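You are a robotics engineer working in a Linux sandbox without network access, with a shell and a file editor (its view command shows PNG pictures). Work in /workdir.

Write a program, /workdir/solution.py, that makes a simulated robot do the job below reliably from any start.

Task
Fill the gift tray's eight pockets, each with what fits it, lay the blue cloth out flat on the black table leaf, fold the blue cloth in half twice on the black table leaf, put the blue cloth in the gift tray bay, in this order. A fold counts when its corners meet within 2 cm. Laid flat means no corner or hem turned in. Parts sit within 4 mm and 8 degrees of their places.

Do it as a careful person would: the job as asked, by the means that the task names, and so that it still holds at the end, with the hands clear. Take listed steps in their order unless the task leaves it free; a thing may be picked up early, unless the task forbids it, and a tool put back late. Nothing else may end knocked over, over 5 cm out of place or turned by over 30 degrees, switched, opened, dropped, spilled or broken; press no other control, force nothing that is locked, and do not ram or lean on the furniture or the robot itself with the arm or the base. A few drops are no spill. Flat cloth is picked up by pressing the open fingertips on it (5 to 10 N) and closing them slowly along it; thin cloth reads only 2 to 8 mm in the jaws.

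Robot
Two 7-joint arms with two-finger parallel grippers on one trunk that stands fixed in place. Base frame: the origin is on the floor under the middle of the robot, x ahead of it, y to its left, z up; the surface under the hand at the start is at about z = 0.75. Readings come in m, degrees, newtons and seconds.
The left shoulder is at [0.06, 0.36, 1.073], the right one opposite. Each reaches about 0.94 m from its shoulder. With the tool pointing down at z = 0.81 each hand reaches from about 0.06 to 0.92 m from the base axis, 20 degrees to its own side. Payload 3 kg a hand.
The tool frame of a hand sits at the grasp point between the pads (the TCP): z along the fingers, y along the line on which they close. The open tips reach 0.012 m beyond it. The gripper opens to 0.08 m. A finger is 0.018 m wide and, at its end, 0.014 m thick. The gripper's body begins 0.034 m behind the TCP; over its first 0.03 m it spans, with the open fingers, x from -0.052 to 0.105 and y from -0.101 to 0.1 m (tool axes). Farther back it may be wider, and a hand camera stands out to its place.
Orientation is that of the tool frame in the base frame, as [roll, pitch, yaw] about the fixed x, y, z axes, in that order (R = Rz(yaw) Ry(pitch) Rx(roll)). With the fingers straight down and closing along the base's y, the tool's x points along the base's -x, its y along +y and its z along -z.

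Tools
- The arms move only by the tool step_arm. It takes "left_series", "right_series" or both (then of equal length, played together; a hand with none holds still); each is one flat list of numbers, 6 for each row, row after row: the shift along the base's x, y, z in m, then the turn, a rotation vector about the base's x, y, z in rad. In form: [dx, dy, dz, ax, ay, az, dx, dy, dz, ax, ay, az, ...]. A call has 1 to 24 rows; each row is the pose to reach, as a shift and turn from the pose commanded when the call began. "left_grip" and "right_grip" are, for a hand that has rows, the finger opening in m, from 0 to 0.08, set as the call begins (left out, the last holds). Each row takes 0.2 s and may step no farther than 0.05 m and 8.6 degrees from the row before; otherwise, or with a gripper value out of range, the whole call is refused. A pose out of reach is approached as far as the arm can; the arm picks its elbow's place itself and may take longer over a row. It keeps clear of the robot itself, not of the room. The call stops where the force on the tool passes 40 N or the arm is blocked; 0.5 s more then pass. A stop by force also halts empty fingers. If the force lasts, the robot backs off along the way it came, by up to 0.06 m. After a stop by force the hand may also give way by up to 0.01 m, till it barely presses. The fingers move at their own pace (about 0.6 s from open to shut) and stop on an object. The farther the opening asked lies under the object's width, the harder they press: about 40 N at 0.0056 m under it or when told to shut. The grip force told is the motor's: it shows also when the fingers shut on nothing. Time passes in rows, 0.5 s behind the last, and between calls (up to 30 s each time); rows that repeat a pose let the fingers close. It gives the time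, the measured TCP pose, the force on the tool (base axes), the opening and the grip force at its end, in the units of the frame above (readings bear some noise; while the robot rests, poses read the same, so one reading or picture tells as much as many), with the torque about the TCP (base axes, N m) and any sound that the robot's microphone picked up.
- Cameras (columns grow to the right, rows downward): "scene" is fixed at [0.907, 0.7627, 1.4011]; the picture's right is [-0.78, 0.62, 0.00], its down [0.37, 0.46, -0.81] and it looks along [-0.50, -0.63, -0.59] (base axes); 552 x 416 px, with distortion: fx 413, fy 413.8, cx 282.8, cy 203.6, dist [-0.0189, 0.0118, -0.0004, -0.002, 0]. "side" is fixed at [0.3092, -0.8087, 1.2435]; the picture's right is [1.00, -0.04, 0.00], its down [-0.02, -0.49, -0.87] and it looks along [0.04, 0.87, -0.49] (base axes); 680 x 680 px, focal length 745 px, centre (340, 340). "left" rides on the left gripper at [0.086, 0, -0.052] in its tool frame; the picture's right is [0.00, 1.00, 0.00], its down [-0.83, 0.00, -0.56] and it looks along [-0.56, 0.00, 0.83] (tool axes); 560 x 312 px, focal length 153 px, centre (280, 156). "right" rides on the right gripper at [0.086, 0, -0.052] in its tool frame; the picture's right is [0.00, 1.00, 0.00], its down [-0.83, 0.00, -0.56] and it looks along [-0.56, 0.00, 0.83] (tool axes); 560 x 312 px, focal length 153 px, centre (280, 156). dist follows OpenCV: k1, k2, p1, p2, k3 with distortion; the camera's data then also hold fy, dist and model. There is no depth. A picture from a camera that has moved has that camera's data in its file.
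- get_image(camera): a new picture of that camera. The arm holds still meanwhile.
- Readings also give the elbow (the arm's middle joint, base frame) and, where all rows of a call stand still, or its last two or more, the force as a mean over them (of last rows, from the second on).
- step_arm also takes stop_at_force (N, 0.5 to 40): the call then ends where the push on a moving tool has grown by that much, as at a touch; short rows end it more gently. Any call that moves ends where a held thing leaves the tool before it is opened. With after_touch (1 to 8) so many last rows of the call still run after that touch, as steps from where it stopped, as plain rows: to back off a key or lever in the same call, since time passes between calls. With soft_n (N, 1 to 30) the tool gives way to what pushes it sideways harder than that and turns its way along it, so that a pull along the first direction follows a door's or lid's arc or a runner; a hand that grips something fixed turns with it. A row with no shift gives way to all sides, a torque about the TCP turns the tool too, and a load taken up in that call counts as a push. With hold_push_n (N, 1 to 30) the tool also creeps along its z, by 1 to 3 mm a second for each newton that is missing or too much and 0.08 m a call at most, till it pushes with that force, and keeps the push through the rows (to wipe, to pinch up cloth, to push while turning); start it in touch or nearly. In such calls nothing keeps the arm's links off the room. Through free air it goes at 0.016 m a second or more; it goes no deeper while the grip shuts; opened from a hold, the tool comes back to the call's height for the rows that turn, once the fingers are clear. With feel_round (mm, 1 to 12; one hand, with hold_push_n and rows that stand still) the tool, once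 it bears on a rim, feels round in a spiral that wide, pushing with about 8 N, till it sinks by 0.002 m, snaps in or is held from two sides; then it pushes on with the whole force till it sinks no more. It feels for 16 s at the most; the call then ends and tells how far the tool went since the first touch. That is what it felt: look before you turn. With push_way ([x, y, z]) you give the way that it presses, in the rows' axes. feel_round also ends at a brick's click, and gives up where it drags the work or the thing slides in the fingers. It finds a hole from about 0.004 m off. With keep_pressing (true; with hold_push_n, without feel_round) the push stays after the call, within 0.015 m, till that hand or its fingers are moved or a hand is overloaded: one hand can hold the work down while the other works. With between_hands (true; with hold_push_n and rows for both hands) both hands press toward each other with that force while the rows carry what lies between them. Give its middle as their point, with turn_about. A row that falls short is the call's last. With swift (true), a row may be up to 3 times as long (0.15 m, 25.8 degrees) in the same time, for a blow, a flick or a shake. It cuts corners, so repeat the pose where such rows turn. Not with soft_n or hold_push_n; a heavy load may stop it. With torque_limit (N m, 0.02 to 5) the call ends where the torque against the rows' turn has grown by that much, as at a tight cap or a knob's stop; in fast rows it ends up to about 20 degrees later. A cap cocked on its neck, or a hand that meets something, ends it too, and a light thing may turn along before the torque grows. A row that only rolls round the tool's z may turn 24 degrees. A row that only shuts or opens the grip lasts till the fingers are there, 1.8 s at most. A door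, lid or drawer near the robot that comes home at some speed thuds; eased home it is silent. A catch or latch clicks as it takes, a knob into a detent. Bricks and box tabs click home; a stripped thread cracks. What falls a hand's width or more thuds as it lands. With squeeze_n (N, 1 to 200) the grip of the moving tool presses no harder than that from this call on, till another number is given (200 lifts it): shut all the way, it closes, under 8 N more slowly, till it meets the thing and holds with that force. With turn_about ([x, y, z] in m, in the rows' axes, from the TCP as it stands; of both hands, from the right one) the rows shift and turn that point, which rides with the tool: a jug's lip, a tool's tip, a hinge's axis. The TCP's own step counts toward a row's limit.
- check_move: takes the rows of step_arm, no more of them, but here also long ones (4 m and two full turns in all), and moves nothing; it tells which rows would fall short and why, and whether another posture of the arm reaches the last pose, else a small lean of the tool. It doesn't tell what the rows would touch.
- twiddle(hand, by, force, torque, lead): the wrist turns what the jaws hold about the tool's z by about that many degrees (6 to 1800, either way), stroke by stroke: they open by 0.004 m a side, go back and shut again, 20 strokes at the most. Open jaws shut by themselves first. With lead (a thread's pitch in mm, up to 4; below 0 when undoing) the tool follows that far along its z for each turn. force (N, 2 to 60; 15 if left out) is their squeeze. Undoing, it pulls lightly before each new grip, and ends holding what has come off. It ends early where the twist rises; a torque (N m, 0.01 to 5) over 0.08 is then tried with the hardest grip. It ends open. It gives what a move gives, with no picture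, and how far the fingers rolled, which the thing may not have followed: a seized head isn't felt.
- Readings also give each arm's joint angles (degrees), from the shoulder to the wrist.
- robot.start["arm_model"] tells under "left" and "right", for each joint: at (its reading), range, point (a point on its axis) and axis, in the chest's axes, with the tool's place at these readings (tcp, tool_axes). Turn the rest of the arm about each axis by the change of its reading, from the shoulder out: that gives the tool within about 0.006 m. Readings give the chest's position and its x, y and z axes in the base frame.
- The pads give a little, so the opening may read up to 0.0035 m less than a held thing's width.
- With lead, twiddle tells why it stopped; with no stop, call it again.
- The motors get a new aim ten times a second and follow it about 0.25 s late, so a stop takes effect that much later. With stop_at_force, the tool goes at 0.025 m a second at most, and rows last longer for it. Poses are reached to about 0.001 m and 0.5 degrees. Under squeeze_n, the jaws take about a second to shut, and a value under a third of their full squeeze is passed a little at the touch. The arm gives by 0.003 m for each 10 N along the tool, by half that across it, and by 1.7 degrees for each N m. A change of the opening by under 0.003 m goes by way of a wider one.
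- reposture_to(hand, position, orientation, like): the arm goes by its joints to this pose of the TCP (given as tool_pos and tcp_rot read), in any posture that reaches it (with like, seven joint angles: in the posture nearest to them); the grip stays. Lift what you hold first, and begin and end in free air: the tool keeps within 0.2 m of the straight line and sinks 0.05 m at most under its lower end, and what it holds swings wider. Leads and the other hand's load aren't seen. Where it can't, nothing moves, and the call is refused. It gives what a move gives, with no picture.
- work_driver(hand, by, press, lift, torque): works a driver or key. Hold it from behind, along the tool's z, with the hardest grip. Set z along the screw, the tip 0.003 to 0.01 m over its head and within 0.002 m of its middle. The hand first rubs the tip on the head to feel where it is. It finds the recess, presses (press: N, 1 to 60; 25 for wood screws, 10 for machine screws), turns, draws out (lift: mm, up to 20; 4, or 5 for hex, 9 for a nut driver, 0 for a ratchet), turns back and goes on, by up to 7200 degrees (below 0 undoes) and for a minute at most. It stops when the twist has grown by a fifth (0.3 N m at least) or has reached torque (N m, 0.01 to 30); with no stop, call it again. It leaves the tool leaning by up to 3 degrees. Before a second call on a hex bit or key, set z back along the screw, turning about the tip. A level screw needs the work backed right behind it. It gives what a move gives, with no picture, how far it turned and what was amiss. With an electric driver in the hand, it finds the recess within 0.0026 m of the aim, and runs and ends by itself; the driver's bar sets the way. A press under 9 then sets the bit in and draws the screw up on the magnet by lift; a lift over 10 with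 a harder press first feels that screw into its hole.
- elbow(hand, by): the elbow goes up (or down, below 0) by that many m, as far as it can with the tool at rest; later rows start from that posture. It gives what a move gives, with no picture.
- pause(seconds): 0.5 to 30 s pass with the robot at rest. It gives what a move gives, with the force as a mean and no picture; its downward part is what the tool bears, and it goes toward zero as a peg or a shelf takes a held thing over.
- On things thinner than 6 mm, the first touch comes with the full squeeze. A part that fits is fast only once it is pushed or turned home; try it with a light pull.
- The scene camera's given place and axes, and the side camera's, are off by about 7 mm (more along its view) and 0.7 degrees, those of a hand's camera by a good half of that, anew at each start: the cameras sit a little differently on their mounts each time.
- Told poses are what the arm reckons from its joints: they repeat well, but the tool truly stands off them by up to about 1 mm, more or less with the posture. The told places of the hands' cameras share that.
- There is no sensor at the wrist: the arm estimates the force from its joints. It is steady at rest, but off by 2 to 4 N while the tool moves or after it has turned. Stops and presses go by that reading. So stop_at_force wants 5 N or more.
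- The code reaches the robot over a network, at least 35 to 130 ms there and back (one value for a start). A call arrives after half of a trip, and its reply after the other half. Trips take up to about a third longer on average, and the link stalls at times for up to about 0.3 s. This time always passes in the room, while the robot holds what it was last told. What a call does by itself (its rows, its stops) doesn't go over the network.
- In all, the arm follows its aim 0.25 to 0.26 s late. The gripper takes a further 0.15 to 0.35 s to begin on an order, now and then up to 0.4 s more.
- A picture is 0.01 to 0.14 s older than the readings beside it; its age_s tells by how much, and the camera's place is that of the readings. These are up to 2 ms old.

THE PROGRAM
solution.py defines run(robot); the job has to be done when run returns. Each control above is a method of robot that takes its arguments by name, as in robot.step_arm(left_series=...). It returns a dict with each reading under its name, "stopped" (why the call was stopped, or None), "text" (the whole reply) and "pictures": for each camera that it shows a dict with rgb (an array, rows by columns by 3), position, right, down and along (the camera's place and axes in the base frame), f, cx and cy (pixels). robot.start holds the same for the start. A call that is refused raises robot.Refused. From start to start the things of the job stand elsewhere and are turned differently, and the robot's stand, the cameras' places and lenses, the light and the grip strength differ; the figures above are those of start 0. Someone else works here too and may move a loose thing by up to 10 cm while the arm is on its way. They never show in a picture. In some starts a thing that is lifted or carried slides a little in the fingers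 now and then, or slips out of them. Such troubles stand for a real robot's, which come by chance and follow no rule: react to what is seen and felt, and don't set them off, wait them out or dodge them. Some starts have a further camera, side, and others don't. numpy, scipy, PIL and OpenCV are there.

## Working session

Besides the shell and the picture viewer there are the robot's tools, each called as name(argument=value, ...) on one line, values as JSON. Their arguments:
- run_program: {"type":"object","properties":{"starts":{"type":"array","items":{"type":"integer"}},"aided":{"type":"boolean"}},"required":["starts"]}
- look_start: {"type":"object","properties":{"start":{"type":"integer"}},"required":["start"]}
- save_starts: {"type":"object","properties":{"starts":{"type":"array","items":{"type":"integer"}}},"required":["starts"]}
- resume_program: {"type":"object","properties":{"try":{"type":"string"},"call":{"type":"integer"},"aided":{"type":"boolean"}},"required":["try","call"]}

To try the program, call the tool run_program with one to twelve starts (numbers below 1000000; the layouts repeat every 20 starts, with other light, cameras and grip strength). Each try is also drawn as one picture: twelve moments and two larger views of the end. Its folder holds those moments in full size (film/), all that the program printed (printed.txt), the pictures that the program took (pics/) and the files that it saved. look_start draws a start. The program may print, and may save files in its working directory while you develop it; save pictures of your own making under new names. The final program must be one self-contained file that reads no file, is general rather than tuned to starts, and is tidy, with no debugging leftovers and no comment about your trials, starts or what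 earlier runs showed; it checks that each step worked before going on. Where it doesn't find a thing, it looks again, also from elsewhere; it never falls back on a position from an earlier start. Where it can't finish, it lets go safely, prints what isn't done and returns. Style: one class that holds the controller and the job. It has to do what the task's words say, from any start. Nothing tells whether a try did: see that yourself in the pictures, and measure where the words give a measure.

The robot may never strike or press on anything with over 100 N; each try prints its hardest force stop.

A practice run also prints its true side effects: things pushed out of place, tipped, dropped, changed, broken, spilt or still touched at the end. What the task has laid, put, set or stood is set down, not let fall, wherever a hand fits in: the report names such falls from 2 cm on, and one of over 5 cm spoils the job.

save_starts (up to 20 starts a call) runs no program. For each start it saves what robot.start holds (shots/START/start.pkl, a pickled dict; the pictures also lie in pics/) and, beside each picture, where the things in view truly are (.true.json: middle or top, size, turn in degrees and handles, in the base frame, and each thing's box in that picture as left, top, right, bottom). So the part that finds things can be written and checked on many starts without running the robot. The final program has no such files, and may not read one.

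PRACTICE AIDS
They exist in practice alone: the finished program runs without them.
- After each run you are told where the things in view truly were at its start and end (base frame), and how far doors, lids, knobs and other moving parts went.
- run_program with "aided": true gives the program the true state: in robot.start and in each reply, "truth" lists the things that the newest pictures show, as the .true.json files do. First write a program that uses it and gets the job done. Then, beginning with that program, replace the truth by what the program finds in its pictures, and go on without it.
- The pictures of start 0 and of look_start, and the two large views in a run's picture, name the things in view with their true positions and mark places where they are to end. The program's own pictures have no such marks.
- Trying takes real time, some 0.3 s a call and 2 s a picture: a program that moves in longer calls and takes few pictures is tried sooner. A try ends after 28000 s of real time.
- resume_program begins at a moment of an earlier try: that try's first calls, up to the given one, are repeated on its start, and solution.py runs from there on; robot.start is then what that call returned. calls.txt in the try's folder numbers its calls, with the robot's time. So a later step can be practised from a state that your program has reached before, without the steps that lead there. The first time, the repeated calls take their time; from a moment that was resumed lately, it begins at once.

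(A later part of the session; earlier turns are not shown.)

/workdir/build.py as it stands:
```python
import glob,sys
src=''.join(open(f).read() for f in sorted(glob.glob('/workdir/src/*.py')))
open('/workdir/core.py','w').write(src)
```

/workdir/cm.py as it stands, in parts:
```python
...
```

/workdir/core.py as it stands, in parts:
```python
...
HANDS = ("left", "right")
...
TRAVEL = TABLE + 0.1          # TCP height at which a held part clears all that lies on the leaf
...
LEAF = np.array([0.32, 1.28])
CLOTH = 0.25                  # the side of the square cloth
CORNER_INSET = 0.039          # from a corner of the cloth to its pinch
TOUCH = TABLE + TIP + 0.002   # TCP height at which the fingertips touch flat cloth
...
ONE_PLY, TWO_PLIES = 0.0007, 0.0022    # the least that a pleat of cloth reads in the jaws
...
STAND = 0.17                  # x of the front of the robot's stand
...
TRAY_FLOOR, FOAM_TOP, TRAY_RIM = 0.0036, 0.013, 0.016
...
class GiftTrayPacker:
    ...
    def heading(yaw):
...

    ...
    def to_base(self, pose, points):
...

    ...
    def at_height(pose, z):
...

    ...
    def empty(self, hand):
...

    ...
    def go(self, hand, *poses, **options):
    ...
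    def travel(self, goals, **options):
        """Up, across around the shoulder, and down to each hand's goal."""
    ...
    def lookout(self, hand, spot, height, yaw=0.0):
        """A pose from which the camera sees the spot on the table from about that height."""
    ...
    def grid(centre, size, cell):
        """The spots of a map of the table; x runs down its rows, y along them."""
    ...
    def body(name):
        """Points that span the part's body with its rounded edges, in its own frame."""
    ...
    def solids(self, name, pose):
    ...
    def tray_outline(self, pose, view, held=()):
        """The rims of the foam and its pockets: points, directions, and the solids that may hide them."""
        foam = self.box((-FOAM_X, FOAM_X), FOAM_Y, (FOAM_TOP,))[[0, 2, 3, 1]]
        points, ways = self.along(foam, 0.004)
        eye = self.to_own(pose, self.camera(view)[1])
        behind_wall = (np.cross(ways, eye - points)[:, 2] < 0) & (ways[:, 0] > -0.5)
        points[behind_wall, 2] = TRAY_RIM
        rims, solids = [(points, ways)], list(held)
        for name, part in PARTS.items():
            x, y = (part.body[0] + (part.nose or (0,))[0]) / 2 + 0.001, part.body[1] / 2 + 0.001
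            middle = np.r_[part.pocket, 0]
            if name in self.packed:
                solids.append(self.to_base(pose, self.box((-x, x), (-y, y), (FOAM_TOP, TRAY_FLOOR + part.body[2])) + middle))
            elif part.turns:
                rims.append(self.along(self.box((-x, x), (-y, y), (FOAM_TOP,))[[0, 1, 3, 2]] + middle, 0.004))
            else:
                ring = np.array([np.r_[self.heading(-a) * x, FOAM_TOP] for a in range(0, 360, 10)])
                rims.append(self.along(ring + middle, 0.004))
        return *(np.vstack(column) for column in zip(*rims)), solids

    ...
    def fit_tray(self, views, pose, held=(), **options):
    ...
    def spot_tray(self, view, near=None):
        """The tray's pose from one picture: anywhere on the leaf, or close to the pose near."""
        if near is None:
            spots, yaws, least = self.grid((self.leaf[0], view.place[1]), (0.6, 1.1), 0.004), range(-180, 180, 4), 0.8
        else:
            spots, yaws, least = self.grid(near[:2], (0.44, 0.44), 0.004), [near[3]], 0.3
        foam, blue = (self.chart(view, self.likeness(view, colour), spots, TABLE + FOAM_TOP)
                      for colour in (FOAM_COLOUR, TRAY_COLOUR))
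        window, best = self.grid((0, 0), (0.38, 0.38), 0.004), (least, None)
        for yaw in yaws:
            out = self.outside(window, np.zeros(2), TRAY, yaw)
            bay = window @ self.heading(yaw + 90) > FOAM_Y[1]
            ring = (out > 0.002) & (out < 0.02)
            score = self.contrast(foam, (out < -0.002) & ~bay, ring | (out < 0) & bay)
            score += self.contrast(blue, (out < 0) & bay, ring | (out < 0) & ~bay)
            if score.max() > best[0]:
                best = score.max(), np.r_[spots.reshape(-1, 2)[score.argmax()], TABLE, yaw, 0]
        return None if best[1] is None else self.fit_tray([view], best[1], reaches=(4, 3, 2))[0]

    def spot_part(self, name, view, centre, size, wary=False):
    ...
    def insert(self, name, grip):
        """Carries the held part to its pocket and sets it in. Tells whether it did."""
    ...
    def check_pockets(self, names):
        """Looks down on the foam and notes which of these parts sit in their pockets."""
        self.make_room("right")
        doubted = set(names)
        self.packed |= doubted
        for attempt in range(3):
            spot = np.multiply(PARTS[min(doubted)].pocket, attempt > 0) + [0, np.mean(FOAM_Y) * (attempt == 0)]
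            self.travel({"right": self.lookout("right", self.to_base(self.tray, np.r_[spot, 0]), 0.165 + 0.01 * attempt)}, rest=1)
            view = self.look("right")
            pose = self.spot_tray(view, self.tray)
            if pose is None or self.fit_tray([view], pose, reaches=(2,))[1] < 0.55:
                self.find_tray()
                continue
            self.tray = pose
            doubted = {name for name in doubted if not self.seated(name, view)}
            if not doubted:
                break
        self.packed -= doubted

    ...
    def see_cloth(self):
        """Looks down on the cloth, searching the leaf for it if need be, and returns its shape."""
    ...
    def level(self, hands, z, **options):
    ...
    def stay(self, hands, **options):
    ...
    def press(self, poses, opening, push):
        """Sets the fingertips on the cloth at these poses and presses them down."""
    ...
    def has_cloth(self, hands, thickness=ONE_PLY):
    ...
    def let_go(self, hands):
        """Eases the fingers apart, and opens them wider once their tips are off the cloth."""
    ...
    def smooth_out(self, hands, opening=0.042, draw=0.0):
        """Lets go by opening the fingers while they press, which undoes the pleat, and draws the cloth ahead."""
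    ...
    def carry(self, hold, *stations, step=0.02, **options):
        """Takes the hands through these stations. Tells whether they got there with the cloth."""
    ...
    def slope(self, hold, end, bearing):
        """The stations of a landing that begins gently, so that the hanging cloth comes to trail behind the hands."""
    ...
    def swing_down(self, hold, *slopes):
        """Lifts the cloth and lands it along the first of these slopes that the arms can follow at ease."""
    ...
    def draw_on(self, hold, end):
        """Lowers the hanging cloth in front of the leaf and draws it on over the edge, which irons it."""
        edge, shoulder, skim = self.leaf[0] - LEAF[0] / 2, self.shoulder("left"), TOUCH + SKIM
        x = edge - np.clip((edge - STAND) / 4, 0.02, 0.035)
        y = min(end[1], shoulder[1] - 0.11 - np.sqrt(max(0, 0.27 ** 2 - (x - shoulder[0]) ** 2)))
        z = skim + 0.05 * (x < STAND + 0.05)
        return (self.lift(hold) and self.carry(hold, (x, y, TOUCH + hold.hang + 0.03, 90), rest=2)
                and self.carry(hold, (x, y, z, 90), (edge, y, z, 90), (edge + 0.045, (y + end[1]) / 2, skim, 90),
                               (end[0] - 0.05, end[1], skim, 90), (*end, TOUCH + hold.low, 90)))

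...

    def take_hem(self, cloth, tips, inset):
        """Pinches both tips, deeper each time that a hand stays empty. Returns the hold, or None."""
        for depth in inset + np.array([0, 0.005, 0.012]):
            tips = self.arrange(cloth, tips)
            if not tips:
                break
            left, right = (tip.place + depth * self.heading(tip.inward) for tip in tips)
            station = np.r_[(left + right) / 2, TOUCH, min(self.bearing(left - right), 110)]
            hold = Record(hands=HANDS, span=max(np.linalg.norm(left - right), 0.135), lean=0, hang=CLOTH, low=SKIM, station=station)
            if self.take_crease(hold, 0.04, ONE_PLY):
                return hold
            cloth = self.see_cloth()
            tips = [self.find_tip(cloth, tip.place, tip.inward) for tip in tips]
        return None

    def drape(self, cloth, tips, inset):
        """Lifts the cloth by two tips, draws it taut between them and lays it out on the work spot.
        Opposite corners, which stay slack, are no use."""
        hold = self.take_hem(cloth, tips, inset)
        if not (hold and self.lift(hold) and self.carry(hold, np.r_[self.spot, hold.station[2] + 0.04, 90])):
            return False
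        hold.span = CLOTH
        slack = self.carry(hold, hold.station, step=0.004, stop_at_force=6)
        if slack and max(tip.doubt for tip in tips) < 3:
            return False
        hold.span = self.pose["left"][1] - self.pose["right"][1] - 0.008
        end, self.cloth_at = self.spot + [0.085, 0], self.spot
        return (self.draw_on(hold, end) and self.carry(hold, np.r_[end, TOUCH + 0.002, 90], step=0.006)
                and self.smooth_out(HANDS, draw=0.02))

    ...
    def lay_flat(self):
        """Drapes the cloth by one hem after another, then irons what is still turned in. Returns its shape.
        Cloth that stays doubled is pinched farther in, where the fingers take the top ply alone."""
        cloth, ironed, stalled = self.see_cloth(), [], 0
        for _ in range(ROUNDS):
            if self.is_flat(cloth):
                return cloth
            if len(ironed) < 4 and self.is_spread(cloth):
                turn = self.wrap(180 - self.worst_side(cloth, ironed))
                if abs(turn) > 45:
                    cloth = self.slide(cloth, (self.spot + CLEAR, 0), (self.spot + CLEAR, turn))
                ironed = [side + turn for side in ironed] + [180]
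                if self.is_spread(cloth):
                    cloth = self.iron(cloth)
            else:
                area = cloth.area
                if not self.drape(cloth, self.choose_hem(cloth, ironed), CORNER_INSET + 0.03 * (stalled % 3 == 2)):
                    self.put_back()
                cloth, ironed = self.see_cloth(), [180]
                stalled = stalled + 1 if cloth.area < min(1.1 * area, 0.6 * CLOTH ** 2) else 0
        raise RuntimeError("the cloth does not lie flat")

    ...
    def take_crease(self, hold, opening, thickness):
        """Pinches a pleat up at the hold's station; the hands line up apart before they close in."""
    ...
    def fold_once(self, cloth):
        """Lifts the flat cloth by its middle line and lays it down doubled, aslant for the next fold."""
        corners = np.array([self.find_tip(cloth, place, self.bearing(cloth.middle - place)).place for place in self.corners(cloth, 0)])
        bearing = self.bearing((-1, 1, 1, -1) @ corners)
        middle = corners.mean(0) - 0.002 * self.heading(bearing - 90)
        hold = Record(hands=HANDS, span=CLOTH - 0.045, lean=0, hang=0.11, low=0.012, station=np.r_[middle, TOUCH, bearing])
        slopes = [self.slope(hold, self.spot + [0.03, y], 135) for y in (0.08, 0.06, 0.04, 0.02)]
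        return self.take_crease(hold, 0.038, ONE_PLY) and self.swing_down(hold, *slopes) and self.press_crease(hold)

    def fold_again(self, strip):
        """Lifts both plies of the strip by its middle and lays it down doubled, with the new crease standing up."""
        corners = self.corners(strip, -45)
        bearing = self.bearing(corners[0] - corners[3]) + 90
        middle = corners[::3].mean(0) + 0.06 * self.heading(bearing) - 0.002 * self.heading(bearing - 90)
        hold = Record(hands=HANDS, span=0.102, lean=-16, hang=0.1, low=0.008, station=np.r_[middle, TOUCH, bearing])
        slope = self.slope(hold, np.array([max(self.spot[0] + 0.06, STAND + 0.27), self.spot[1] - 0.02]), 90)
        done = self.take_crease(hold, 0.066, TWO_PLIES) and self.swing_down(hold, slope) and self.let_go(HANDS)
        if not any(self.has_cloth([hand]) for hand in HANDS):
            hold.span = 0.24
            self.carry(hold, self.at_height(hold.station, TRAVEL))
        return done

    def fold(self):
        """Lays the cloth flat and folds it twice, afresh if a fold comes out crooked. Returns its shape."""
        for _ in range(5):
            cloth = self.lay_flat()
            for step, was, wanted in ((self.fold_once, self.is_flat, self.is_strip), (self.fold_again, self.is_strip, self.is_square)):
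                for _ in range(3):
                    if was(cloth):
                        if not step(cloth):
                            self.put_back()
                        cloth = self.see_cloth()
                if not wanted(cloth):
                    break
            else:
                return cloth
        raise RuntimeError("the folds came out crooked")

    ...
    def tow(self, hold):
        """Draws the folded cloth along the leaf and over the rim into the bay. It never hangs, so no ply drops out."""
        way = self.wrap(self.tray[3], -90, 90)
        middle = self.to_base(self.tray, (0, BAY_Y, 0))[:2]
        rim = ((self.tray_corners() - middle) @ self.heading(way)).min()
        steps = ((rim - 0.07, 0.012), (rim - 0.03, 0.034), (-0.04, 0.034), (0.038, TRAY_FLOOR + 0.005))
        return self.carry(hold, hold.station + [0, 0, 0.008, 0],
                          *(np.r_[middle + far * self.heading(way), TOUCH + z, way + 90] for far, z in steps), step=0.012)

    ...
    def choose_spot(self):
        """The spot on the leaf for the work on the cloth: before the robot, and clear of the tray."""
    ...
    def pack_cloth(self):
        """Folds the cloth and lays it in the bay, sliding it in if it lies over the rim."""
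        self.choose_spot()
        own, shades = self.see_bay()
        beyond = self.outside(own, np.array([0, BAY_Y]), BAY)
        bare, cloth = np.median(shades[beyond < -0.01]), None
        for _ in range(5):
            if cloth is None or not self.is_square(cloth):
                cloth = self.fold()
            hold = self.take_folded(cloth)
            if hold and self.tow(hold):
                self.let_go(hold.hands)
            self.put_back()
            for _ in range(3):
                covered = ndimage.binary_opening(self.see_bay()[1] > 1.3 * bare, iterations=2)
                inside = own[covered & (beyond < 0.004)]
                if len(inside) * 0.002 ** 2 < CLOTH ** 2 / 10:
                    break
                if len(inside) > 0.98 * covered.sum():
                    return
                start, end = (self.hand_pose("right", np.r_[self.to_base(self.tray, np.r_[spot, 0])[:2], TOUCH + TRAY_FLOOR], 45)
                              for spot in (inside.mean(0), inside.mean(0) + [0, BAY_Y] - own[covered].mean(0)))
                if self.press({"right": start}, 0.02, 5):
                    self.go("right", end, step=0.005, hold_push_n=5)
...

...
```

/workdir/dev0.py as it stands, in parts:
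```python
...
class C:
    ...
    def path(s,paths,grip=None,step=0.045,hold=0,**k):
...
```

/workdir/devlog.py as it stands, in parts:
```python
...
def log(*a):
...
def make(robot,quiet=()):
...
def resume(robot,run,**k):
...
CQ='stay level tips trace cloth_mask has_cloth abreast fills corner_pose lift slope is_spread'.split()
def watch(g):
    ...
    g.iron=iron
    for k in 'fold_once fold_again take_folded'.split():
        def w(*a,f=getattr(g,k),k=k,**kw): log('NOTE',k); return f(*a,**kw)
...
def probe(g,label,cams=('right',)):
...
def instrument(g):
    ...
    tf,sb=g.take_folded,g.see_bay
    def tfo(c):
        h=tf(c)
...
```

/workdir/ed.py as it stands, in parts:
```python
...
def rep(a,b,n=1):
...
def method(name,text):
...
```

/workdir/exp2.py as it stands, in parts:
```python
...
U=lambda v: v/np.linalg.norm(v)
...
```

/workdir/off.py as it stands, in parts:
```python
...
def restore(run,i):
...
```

View /workdir/tmp/a.png

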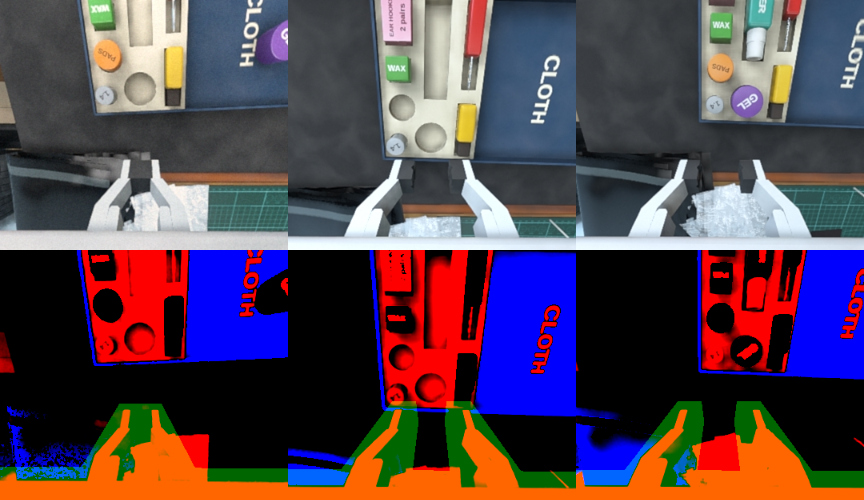

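```bash
cd /workdir; cat > tmp/e.py <<'EOF'
import sys; sys.path.insert(0,'/workdir')
from ed import *
rep('''        for attempt in range(3):
            spot = np.multiply(PARTS[min(doubted)].pocket, attempt > 0) + [0, np.mean(FOAM_Y) * (attempt == 0)]
            self.travel({"right": self.lookout("right", self.to_base(self.tray, np.r_[spot, 0]), 0.165 + 0.01 * attempt)}, rest=1)
''','''        for aside in (0, 0.025, -0.025):
            spot = self.to_base(self.tray, (0, np.mean(FOAM_Y), 0)) + [-0.03, aside, 0]
            self.travel({"right": self.lookout("right", spot, 0.175)}, grip=0.08, rest=1)
''')
rep('''spots, TABLE + FOAM_TOP)
                      for colour in''','''spots, TABLE + FOAM_TOP, 0.4)
                      for colour in''')
rep('''        return None if best[1] is None else self.fit_tray([view], best[1], reaches=(4, 3, 2))[0]
''','''        if best[1] is None:
            return None
        unmoved = near is not None and np.linalg.norm((best[1] - near)[:2]) < 0.006
        return self.fit_tray([view], near if unmoved else best[1], reaches=(5, 3, 2))[0]
''')
rep('''            if name in self.packed:
                solids.append(self.to_base(pose, self.box((-x, x), (-y, y), (FOAM_TOP, TRAY_FLOOR + part.body[2])) + middle))
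''','''            if name in self.packed:
                block = self.box((-x, x), (-y, y), (FOAM_TOP - TRAY_FLOOR, part.body[2])) if part.turns else self.body(name)
                solids.append(self.to_base(pose, block + middle + [0, 0, TRAY_FLOOR]))
''')
EOF
python3 tmp/e.py; python3 tmp/s4.py | head; python3 lg.py 061_start87 28 50 | cut -c1-150| head -40;  python3 lg.py 061_start87 108 117 | cut -c1-150| head -20
```

```text
106 [[ 0.9  0.8  0.3]
 [ 1.8  1.4  0.5]
 [10.7  2.1  0.6]]
[[ 90.   74.    5.1   0.9   0.4   1.    7.    0. ]
 [ 90.   86.    6.3   1.3   0.    1.   11.    1. ]
 [ 91.   35.    5.8   1.2   0.4   0.6  13.    0. ]
 [ 91.   42.    5.7   0.2   0.4   0.6  12.    0. ]
 [ 91.   48.   10.7   0.2   0.3   0.6  10.    0. ]
 [ 91.  104.    6.6   0.7   0.4   0.7  13.    0. ]
 [ 91.  122.    5.7   0.7   0.3   0.9   6.    0. ]
. 28 46.9 r [.5036,.1567,.7848] F[2.0,-1.6,2.2] g0.0296
lower (right,[.5044,.1565,.7833,219.8454,.0]) -> True @28
. 29 48.2 r [.5044,.156,.7704] F[1.3,-1.4,.7] g0.0296 {stop_at_force: 9}
lower (right,[.5044,.1565,.77,219.8454,.0]) -> True @29
. 30 49.6 r [.5044,.1559,.7705] F[1.7,-1.4,.9] g0.0151 {squeeze_n: 200,right_grip: .0}
fit_part (mini driver,(v13),[.5047,.1561,.75,219.8454,.0],(.005,.005,0,0,0)) -> ([.5031,.1548,.75,219.8454,.0],.8667) @31
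sight (mini driver,{hand=right,turn=0,lean=0,width=.016,cost=1.486,seat=0,pose=[.5044,.1565,.75,219.8454,.0],tool=[.5044,.1559,.7705,219.8454,.0]},v13
. 32 51.0 r [.5033,.1562,.7903] F[-.4,-.7,-1.1] g0.0151
close_on (mini driver,[.5044,.1565,.75,219.8454,.0],{hand=right,turn=0,lean=0,width=.016,cost=1.486,seat=0,}) -> True @32
pick (mini driver) -> {hand=right,turn=0,lean=0,width=.016,cost=1.486,seat=0,} @32
. 33 56.5 r [.3884,-.2919,.8507] F[-.4,.2,-1.1] g0.0148
. 34 59.9 r [.3358,-.4958,.8143] F[.2,2.0,-1.6] g0.0148
fit_part (mini driver,(v14),[.3354,-.4958,.7938,-.3333,.0],(.005,.005,0,0,0)) -> ([.3367,-.4949,.7938,-.3333,.0],1) @35
sight (mini driver,{hand=right,turn=0,lean=0,width=.016,cost=1.486,seat=0,},v14) -> .001302 @35
holds (mini driver,{hand=right,turn=0,lean=0,width=.016,cost=1.486,seat=0,},v14) -> True @35
fit_tray ((v14),[.3957,-.4588,.75,-.3333,.0],(arr(128,3),arr(8,3))) -> ([.3971,-.4592,.75,-.563,.0],.8266) @35
. 36 61.5 r [.3375,-.496,.7864] F[-.4,.0,-.9] g0.0148
lower (right,[.3381,-.4956,.786,-.563,.0]) -> True @36
. 37 62.4 r [.3383,-.4961,.7865] F[-.6,.0,-.4] g0.0148
. 38 63.2 r [.3384,-.4952,.7864] F[-.7,.6,-.6] g0.0148
. 39 64.0 r [.3383,-.4961,.7867] F[-1.3,1.3,-1.7] g0.0148
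empty (right) -> False @39
. 40 65.6 r [.3378,-.4963,.7808] F[.9,.3,.9] g0.0148 {stop_at_force: 6} STOP  5 (right hand):
lower (right,[.3381,-.4953,.7762,.4029,.0]) -> False @40
. 41 67.2 r [.3379,-.4956,.7785] F[-.3,.4,-1.1] g0.0148 {stop_at_force: 6} STOP  3 (right hand):
lower (right,[.3378,-.4963,.7762,.4029,.0]) -> False @41
. 42 68.0 r [.3379,-.4959,.785] F[.1,-.5,-1.8] g0.0148
. 43 69.0 r [.34,-.496,.7851] F[.4,.4,-1.1] g0.0148
lower (right,[.3401,-.4956,.786,-.563,.0]) -> True @43
. 44 69.8 r [.34,-.4961,.7851] F[.6,-.5,-.8] g0.0148
. 45 70.8 r [.3404,-.4948,.7852] F[.0,.1,-1.0] g0.0148
. 46 71.5 r [.34,-.4959,.7849] F[.3,-.7,-1.6] g0.0148
empty (right) -> False @46
. 47 73.2 r [.3408,-.4962,.7792] F[-.4,.4,.9] g0.0148 {stop_at_force: 6} STOP  5 (right hand):
lower (right,[.34,-.4956,.7762,.2232,.0]) -> False @47
. 48 74.7 r [.3398,-.4962,.7786] F[-.5,-.5,.3] g0.0148 {stop_at_force: 6} STOP  2 (right hand):
lower (right,[.3408,-.4962,.7762,.2232,.0]) -> False @48
. 49 75.6 r [.3401,-.4957,.7854] F[.3,.2,.1] g0.0148
. 50 76.6 r [.3368,-.495,.7857] F[-1.1,.4,.2] g0.0148
lower (right,[.3361,-.4956,.786,-.563,.0]) -> True @50
. 108 159.9 r [.5034,.1559,.8102] F[1.1,-2.4,-.3] g0.0302 {right_grip: .03}
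fit_part (mini driver,(v15,v16),[.5039,.1557,.751,219.1199,.0]) -> ([.5038,.1561,.751,218.8834,.0],.9612) @109
measure (mini driver,[.5039,.1557,.75,219.1199,.0],(v15,v16)) -> [.5038,.1561,.75,218.8834,.0] @109
. 110 160.9 r [.5045,.156,.7837] F[1.9,-2.7,-1.7] g0.0302
lower (right,[.5038,.1561,.7833,218.8834,.0]) -> True @110
. 111 162.1 r [.5034,.1561,.77] F[-.3,.5,2.1] g0.0302 {stop_at_force: 9}
lower (right,[.5038,.1561,.77,218.8834,.0]) -> True @111
. 112 163.3 r [.5035,.1559,.77] F[.4,.1,2.1] g0.0151 {squeeze_n: 200,right_grip: .0}
fit_part (mini driver,(v17),[.5038,.1561,.75,218.8834,.0],(.005,.005,0,0,0)) -> ([.5026,.1554,.75,218.8834,.0],.9) @113
sight (mini driver,{hand=right,turn=0,lean=0,width=.016,cost=1.312,seat=0,pose=[.5038,.1561,.75,218.8834,.0],tool=[.5035,.1559,.77,218.8834,.0]},v17) 
. 114 164.7 r [.5039,.1559,.79] F[-1.3,.3,.4] g0.0151
close_on (mini driver,[.5038,.1561,.75,218.8834,.0],{hand=right,turn=0,lean=0,width=.016,cost=1.312,seat=0,}) -> True @114
pick (mini driver) -> {hand=right,turn=0,lean=0,width=.016,cost=1.312,seat=0,} @114
. 115 170.1 r [.39,-.2919,.8495] F[-2.1,2.8,.5] g0.0
. 116 171.0 r [.3888,-.2924,.8495] F[.2,.7,1.5] g0.0  STOP  2 (right hand): the held thing left the tool
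insert (mini driver,{hand=right,turn=0,lean=0,width=.016,cost=1.312,seat=0,}) -> False @116
empty (right) -> True @116
. 117 174.2 r [.4601,-.5397,.837] F[-1.3,2.7,.0] g0.0
```

```bash
cd /workdir; cat sh.py | head -12; cat > tmp/s6.py <<'EOF'
import sys; sys.path.insert(0,'/workdir')
from off import *
ims=[]
for a in sys.argv[2:]:
    r,ids=a.split(':')
    for i in map(int,ids.split(',')):
        g,v=restore(r,i); im=np.ascontiguousarray(v.raw[:280,30:530]); cv2.putText(im,f'{r[-2:]}:{i} {v.hand}',(3,15),0,.5,(255,255,0)); ims.append(cv2.resize(im,None,fx=.9,fy=.9,interpolation=cv2.INTER_AREA))
grid(ims,int(sys.argv[1]))
EOF
cp tmp/s6.py hp.py; python3 hp.py 3 061_start80:119 061_start91:196 061_start86:118 061_start90:104,105 061_start82:95 061_start84:91 061_start88:92 061_start83:326
```

```text
import sys
from off import *
ims=[]
for a in sys.argv[1:]:
    run,ids=a.split(':')
    for i in eval(f'np.r_[{ids.replace("-",":")}]'):
        g,v=restore(run,i); im=v.raw.copy(); cv2.putText(im,f'{run}:{i}',(3,305),0,0.5,(255,255,0),1); ims.append(im)
grid(ims,min(3,len(ims)))
```

View /workdir/tmp/a.png

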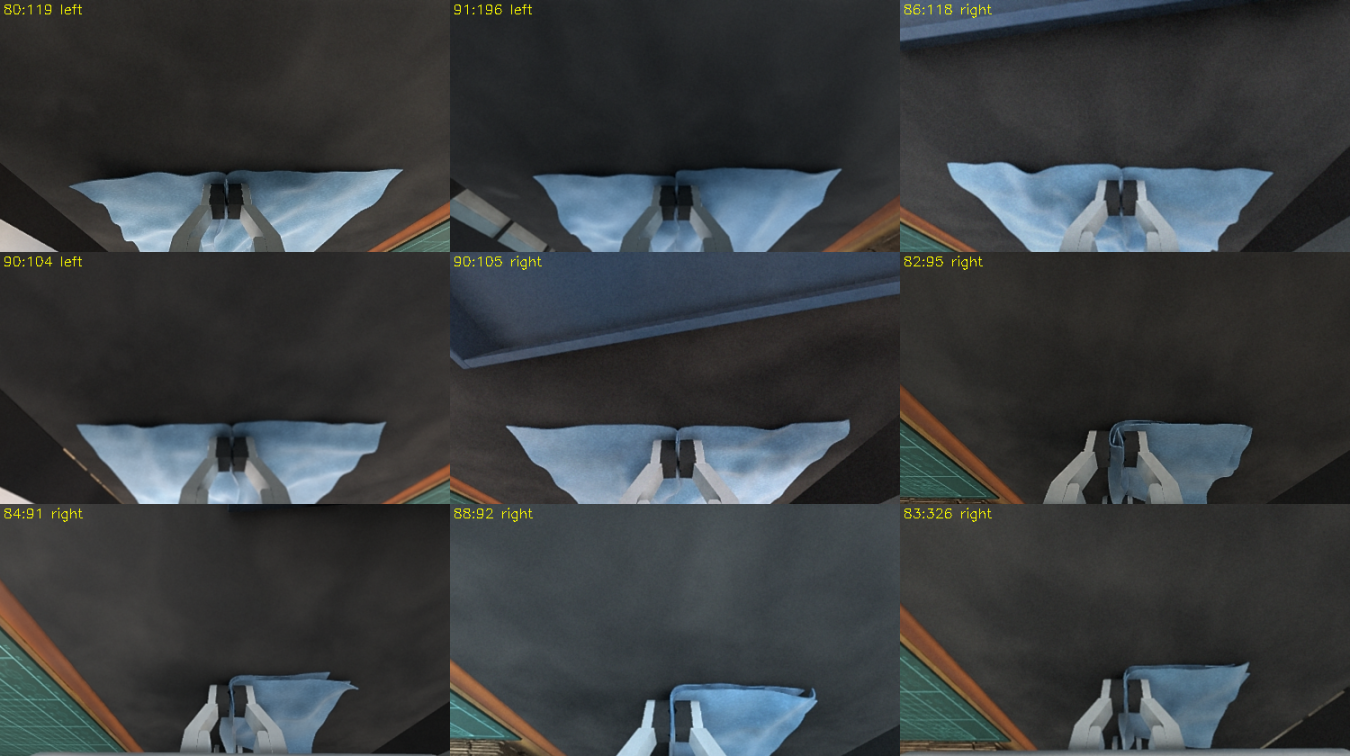

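```bash
cd /workdir; python3 hp.py 3 061_start87:123,126,129 061_start81:110,111 061_start83:330
```

```text
(no output)
```

View /workdir/tmp/a.png

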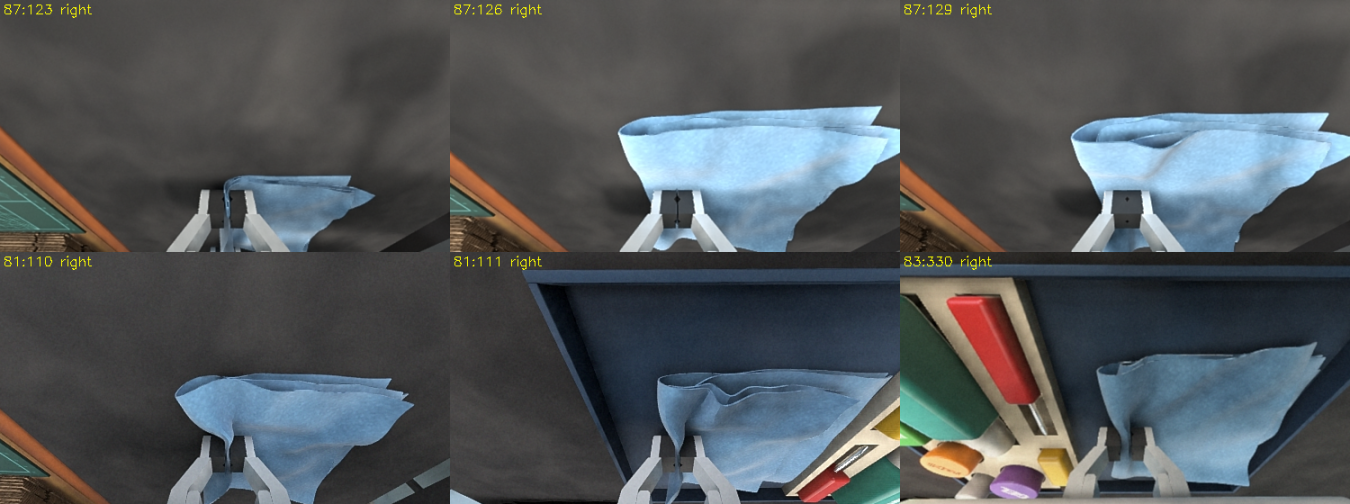

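```bash
cd /workdir; python3 cm.py 061_start89 6 | cut -c1-200
```

```text
061_start89 bay 67  [ 10. 262.  17.] MAX 152 top 52 1.39;  => 69 @256 0.25 [126,183] [102,52,102,98]
   hem 2 0; held 0.139 [2,9];  => 71 @290 0.5 [195,314] [242,240,206,216]
   hem 1 2; held 0.177 [39,22];  => 73 @322 0.53 [175,346] [232,232,198,205]
   hem 0 1; held 0.185 [27,27];  => 75 @349 0.56 [243,247] [237,239,209,211]
   hem 1 2; held 0.137 [22,28];  => 78 @385 0.4 [139,316] [156,227,188,185]
   hem - -; held 0.173 [36,67];  => 80 @410 0.37 [114,328] [100,216,174,165]
   hem - -; held 0.207 [22,67];  => 82 @434 0.37 [121,331] [122,237,211,126]
   hem - 1; held 0.141 [2,22];  => 85 @469 0.46 [141,330] [232,142,225,138]
   hem 0 1; held 0.189 [22,2];  => 88 @502 0.48 [151,335] [238,163,184,156]
   hem - 1; held 0.188 [63,27];  => 90 @525 0.48 [146,337] [238,156,184,155]
   hem 0 1; held 0.153 [25,25];  => 92 @550 0.35 [112,312] [238,72,146,162]
   hem 3 0; held 0.244 [27,25];  => 95 @581 0.49 [164,310] [236,165,222,199]
```

View /workdir/tmp/a.png

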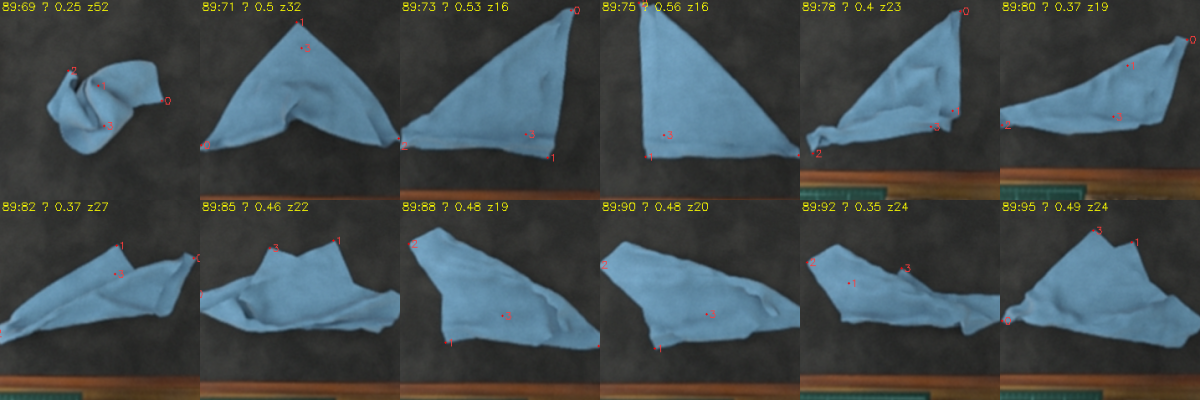

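```bash
cd /workdir; cat > tmp/e.py <<'EOF'
import sys; sys.path.insert(0,'/workdir')
from ed import *
rep('middle = corners.mean(0) - 0.002 * self.heading(bearing - 90)\n        hold = Record(hands=HANDS, span=CLOTH - 0.045, lean=0, hang=0.11, low=0.012, station=np.r_[middle, TOUCH, bearing])',
    'hold = Record(hands=HANDS, span=CLOTH - 0.045, lean=0, hang=0.11, low=0.012, station=np.r_[corners.mean(0), TOUCH, bearing])')
rep('self.take_crease(hold, 0.038, ONE_PLY)','self.take_crease(hold, 0.033, ONE_PLY)')
method('fold_again','''
    def fold_again(self, strip):
        """Lifts both plies of the strip by its middle and lays it down doubled, with the new crease ahead."""
        corners = self.corners(strip, -45)
        bearing = self.bearing(corners[0] - corners[3]) + 90
        middle = corners[::3].mean(0) + 0.06 * self.heading(bearing)
        hold = Record(hands=HANDS, span=0.102, lean=-16, hang=0.1, low=0.008, station=np.r_[middle, TOUCH, bearing])
        done = self.take_crease(hold, 0.062, TWO_PLIES) and self.land(hold) and self.let_go(HANDS)
        if not any(self.has_cloth([hand]) for hand in HANDS):
            hold.span = 0.24
            self.carry(hold, self.at_height(hold.station, TRAVEL))
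        return done

    def land(self, hold):
        end = np.array([max(self.spot[0] + 0.06, STAND + 0.27), self.spot[1] - 0.05])
        if self.leaf[0] - LEAF[0] / 2 > STAND + 0.07:
            return self.draw_on(hold, end)
        return self.swing_down(hold, self.slope(hold, end, 90))
''')
rep('shoulder[1] - 0.11 - np.sqrt','shoulder[1] - 0.11 + hold.lean / 500 - np.sqrt')
method('take_folded','''
    def take_folded(self, cloth, push):
        """Grips the folded cloth by its last crease, which lies ahead. One finger sweeps in over the leaf while the one
        on the cloth pushes it ahead by no more than that, so that the plies keep their places. Returns the hold, or None."""
        right, left = self.corners(cloth, 0)[:2]
        bearing = self.bearing(left - right)
        ahead = self.heading(bearing - 90)
        root = (left + right) / 2 - (0.033 - push / 2) * ahead
        if self.press({"right": np.r_[root + (0.025 - push) * ahead, TOUCH, bearing, 0]}, 0.05, 7):
            for share in (0.8, 0.6, 0.4, 0.2, 0):
                self.go("right", np.r_[root + share * (0.025 - push) * ahead, self.pose["right"][2:]],
                        hold_push_n=7, grip=share * 0.05, squeeze_n=200)
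            self.stay(["right"], rest=1, hold_push_n=4, grip=0)
            if self.has_cloth(["right"], TWO_PLIES):
                return Record(hands=["right"], span=0, lean=0, station=np.r_[root, TOUCH, bearing])
        self.let_go(["right"])
        return None
''')
rep('''        for _ in range(5):
            if cloth is None''','''        for push in (0, 0.005, 0.01, 0.014, 0.014):
            if cloth is None''')
rep('self.take_folded(cloth)','self.take_folded(cloth, push)')
rep('((rim - 0.07, 0.012), (rim - 0.03, 0.034), (-0.04, 0.034), (0.038, TRAY_FLOOR + 0.005))','((rim - 0.08, 0.015), (rim - 0.025, 0.055), (-0.04, 0.06), (0.043, TRAY_FLOOR + 0.005))')
EOF
python3 tmp/e.py; python3 build.py; python3 lint.py; sed -i 's/def tfo(c):/def tfo(*c):/; s/h=tf(c)/h=tf(*c)/' devlog.py
cat > solution.py <<'EOF'
import sys; sys.path.insert(0,'/workdir')
from exp2 import *
def run(robot):
    try:
        g=instrument(resume(robot,'047_start79')); g.choose_spot()
        g.fold_once(g.see_cloth())
        for k,(op,f,inset) in enumerate([(.022,7,.035),(.028,7,.035),(.028,4,.035),(.034,4,.035),(.022,4,.05),(.028,7,.05),(.034,7,.05),(.028,7,.025)]):
            c=g.see_cloth(); K=g.corners(c,-45); i=(0,3)[k%2]; p=K[i]+inset*U(U(K[i-1]-K[i])+U(K[(i+1)%4]-K[i]))
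            P={'right':np.r_[p,TOUCH,135,0]}
            g.press(P,op,f); g.stay(P,rest=1,hold_push_n=f,grip=0,squeeze_n=7.5); g.stay(P,rest=1,hold_push_n=4,grip=0,squeeze_n=30)
            g.level(P,TOUCH+.06,step=.015); probe(g,f'up {op} {f} {inset}'); g.level(P,TOUCH+.003,step=.015); g.smooth_out(P,op)
    except Exception: log(traceback.format_exc()); print('EXC')
EOF
```

```text
missing set() unused set()
undefined set() unused globals set() lines 1401 widest 137
```

resume_program(try="047_start79", call=322, aided=true)

```text
start 79: the program ran to its end; ended at 783 s after 124 calls; force stops 0; side effects: none; picture: runs/062_start79/film.png
truly, at the start (base frame, m): gift tray middle [0.58, -0.331, 0.758], turned 87.0 degrees; cleaner bottle middle [0.672, 0.016, 0.763], turned -86.0 degrees; mini driver middle [0.463, 0.165, 0.758], turned -165.0 degrees; lens brush middle [0.599, 0.19, 0.759], turned 42.0 degrees; gel pot middle [0.464, 0.07, 0.761], turned -25.0 degrees; pad pot middle [0.678, 0.185, 0.76], turned 44.0 degrees; screw vial middle [0.734, 0.078, 0.763], turned 171.0 degrees; hook box middle [0.607, 0.063, 0.759], turned -133.0 degrees; wax cube middle [0.573, 0.333, 0.761], turned 33.0 degrees; blue cloth middle [0.56, -0.078, 0.764], its own corners [[0.536, 0.016, 0.751], [0.543, -0.088, 0.75], [0.607, -0.204, 0.751], [0.629, 0.003, 0.751]], 39% lying open; black table leaf top [0.568, -0.05, 0.75], turned -90.0 degrees; gift tray bay top [0.521, -0.328, 0.753], turned 87.0 degrees; left temple arm middle [0.8, -0.209, 0.779], turned to -0.0 degrees (shut 85.0, open 0.0); corner tab middle [0.804, 0.162, 0.805], turned to 0.0 degrees (shut 0.0, open 90.0); corner tab middle [0.803, 0.16, 0.803], turned to 0.0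 degrees (shut 0.0, open 90.0); box near end wall middle [0.796, 0.116, 0.806], turned to 3.0 degrees (shut 0.0, open 90.0)
truly, at the end (base frame, m): gift tray middle [0.578, -0.333, 0.758], turned 87.0 degrees; cleaner bottle middle [0.65, -0.373, 0.767], turned 87.0 degrees; mini driver middle [0.612, -0.377, 0.762], turned 87.0 degrees; lens brush middle [0.617, -0.283, 0.763], turned 87.0 degrees; gel pot middle [0.658, -0.275, 0.765], turned 137.0 degrees; pad pot middle [0.693, -0.313, 0.764], turned 23.0 degrees; screw vial middle [0.701, -0.27, 0.767], turned 150.0 degrees; hook box middle [0.69, -0.402, 0.763], turned -93.0 degrees; wax cube middle [0.692, -0.357, 0.765], turned -3.0 degrees; blue cloth middle [0.512, 0.028, 0.755], its own corners [[0.596, -0.047, 0.755], [0.389, 0.052, 0.749], [0.394, 0.079, 0.75], [0.559, -0.073, 0.751]], 45% lying open; black table leaf top [0.568, -0.05, 0.75], turned -90.0 degrees; gift tray bay top [0.519, -0.33, 0.753], turned 87.0 degrees; corner tab middle [0.791, 0.067, 0.804], turned to 0.0 degrees (shut 0.0, open 90.0); corner tab middle [0.791, 0.069, 0.807], turned to 5.0 degrees (shut 0.0, open 90.0); box near end wall middle [0.795, 0.114, 0.803], turned to 0.0 degrees (shut 0.0, open 90.0); box near end wall middle [0.796, 0.116, 0.806], turned to 3.0 degrees (shut 0.0, open 90.0)
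truly, parts that move: left temple arm turns from 85 (shut) to 0 (open) degrees: -0 at the start, -0 to -0 on the way, -0 at the end; corner tab turns from 0 (shut) to 90 (open) degrees: 0 at the start, 0 to 5 on the way, 5 at the end; corner tab turns from 0 (shut) to 90 (open) degrees: 0 at the start, 0 to 0 on the way, 0 at the end; box near end wall turns from 0 (shut) to 90 (open) degrees: 3 at the start, 0 to 3 on the way, 0 at the end; box near end wall turns from 0 (shut) to 90 (open) degrees: 3 at the start, 3 to 3 on the way, 3 at the end; box near end wall turns from 0 (shut) to 90 (open) degrees: 0 at the start, 0 to 0 on the way, 0 at the end
```

```bash
cd /workdir; python3 fs.py 062 30
```

```text
== 062_start79 
  0 FLAT @4 .97 .96 [247,247] .98 z8 [241,239,239,244]
  pinched 2 @11 [20, 24] [110,105,-105,-105] [-123,122,127,-118] [1,2,1,1] 0
  landed 3 @15 [20, 24] [-103,-103,-102,-108] [-125,119,125,-118] [1,1,1,2] 10
  4 STRIP @22 .51 .5 [127,255] .97 z10 s [-56,-58,-56,-59] t [-126,118,123,-119] z [1,1,1,2]
  up .022 7 .035 5 @29 [0] [-16,-17,-17,-18] [-25,218,223,-19] [1,1,1,1] 14
  6 STRIP @35 .51 .5 [127,253] .98 z9 s [-57,-58,-56,-60] t [-126,118,123,-119] z [1,1,1,1]
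  up .028 7 .035 7 @42 [20] [-27,-35,-11,-36] [-219,21,27,-205] [1,1,55,1] 57
  8 STRIP @48 .51 .5 [128,255] .96 z14 s [-53,-61,-50,-62] t [-127,115,123,-113] z [1,1,1,1]
  up .028 4 .035 9 @55 [0] [-16,-24,-12,-23] [-26,217,225,-13] [1,1,1,1] 59
  10 STRIP @61 .51 .5 [128,255] .96 z12 s [-53,-58,-46,-61] t [-127,118,127,-115] z [1,1,1,1]
  up .034 4 .035 11 @68 [20] [-23,-40,-7,-39] [-222,20,23,-200] [1,-1,50,1] 59
  12 STRIP @74 .51 .5 [130,260] .92 z21 s [-48,-62,-48,-62] t [-129,113,120,-107] z [1,-1,2,1]
  up .022 4 .05 13 @81 [0] [-14,-37,-24,-27] [-38,206,214,-17] [1,-1,2,1] 58
  14 STRIP @87 .51 .5 [130,260] .92 z18 s [-50,-62,-48,-62] t [-130,113,122,-108] z [1,-1,2,1]
  up .028 7 .05 15 @94 [20] [-23,-45,-12,-45] [-214,27,34,-181] [1,-5,49,1] 59
  16 ? @100 .51 .5 [134,264] .88 z23 [241,28,220,39]
  up .034 7 .05 17 @107 [24] [3,-48,-24,-14] [-31,185,199,-8] [41,-1,0,39] 58
  18 ? @113 .44 .43 [127,250] .85 z23 [229,27,220,45]
  up .028 7 .025 19 @120 [0] [71,-22,-1,25] [-208,4,21,-202] [4,-3,-1,1] 58
```

```bash
cd /workdir; cat > tmp/e.py <<'EOF'
import sys; sys.path.insert(0,'/workdir')
from ed import *
rep('''    def take_hem(self, cloth, tips, inset):
        """Pinches both tips, deeper each time that a hand stays empty. Returns the hold, or None."""
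        for depth in inset + np.array([0, 0.005, 0.012]):
''','''    def take_hem(self, cloth, tips, opening):
        """Pinches both tips, deeper and wider each time that a hand stays empty. Returns the hold, or None."""
        for more in (0, 0.005, 0.012):
''')
rep('tip.place + depth * self.heading','tip.place + (CORNER_INSET + more) * self.heading')
rep('self.take_crease(hold, 0.04, ONE_PLY)','self.take_crease(hold, opening + more / 2, ONE_PLY)')
rep('def drape(self, cloth, tips, inset):','def drape(self, cloth, tips, opening):')
rep('self.take_hem(cloth, tips, inset)','self.take_hem(cloth, tips, opening)')
rep('CORNER_INSET + 0.03 * (stalled % 3 == 2)','0.028 if stalled % 3 else 0.04')
rep('is pinched farther in, where the fingers take the top ply alone','is pinched narrowly, which takes the top ply alone')
EOF
python3 tmp/e.py; python3 build.py; python3 lint.py
cat > solution.py <<'EOF'
import sys; sys.path.insert(0,'/workdir')
from devlog import *
def run(robot):
    t=time.time(); g=instrument(watch(make(robot,CQ))); core.ROUNDS=11
    lf=g.lay_flat; n=[0]
    def once():
        n[0]+=1
        if n[0]>1 and g.see_cloth().area<.04: raise RuntimeError('refold')
        return lf()
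    g.lay_flat=once
    land=g.land
    def tryland(h):
        ok=land(h); probe(g,'edge'); end=h.station[:2].copy()
        g.swing_down(h,g.slope(h,end,90)); probe(g,'slope')
        g.carry(h,h.station+[.05,0,0,0]); probe(g,'run')
        return land(h)
    g.land=tryland
    try: g.run()
    except Exception: log(traceback.format_exc()); print('EXC')
    print(len(g.packed),round(time.time()-t),g.robot.calls)
EOF
```

```text
missing set() unused set()
undefined set() unused globals set() lines 1401 widest 137
```

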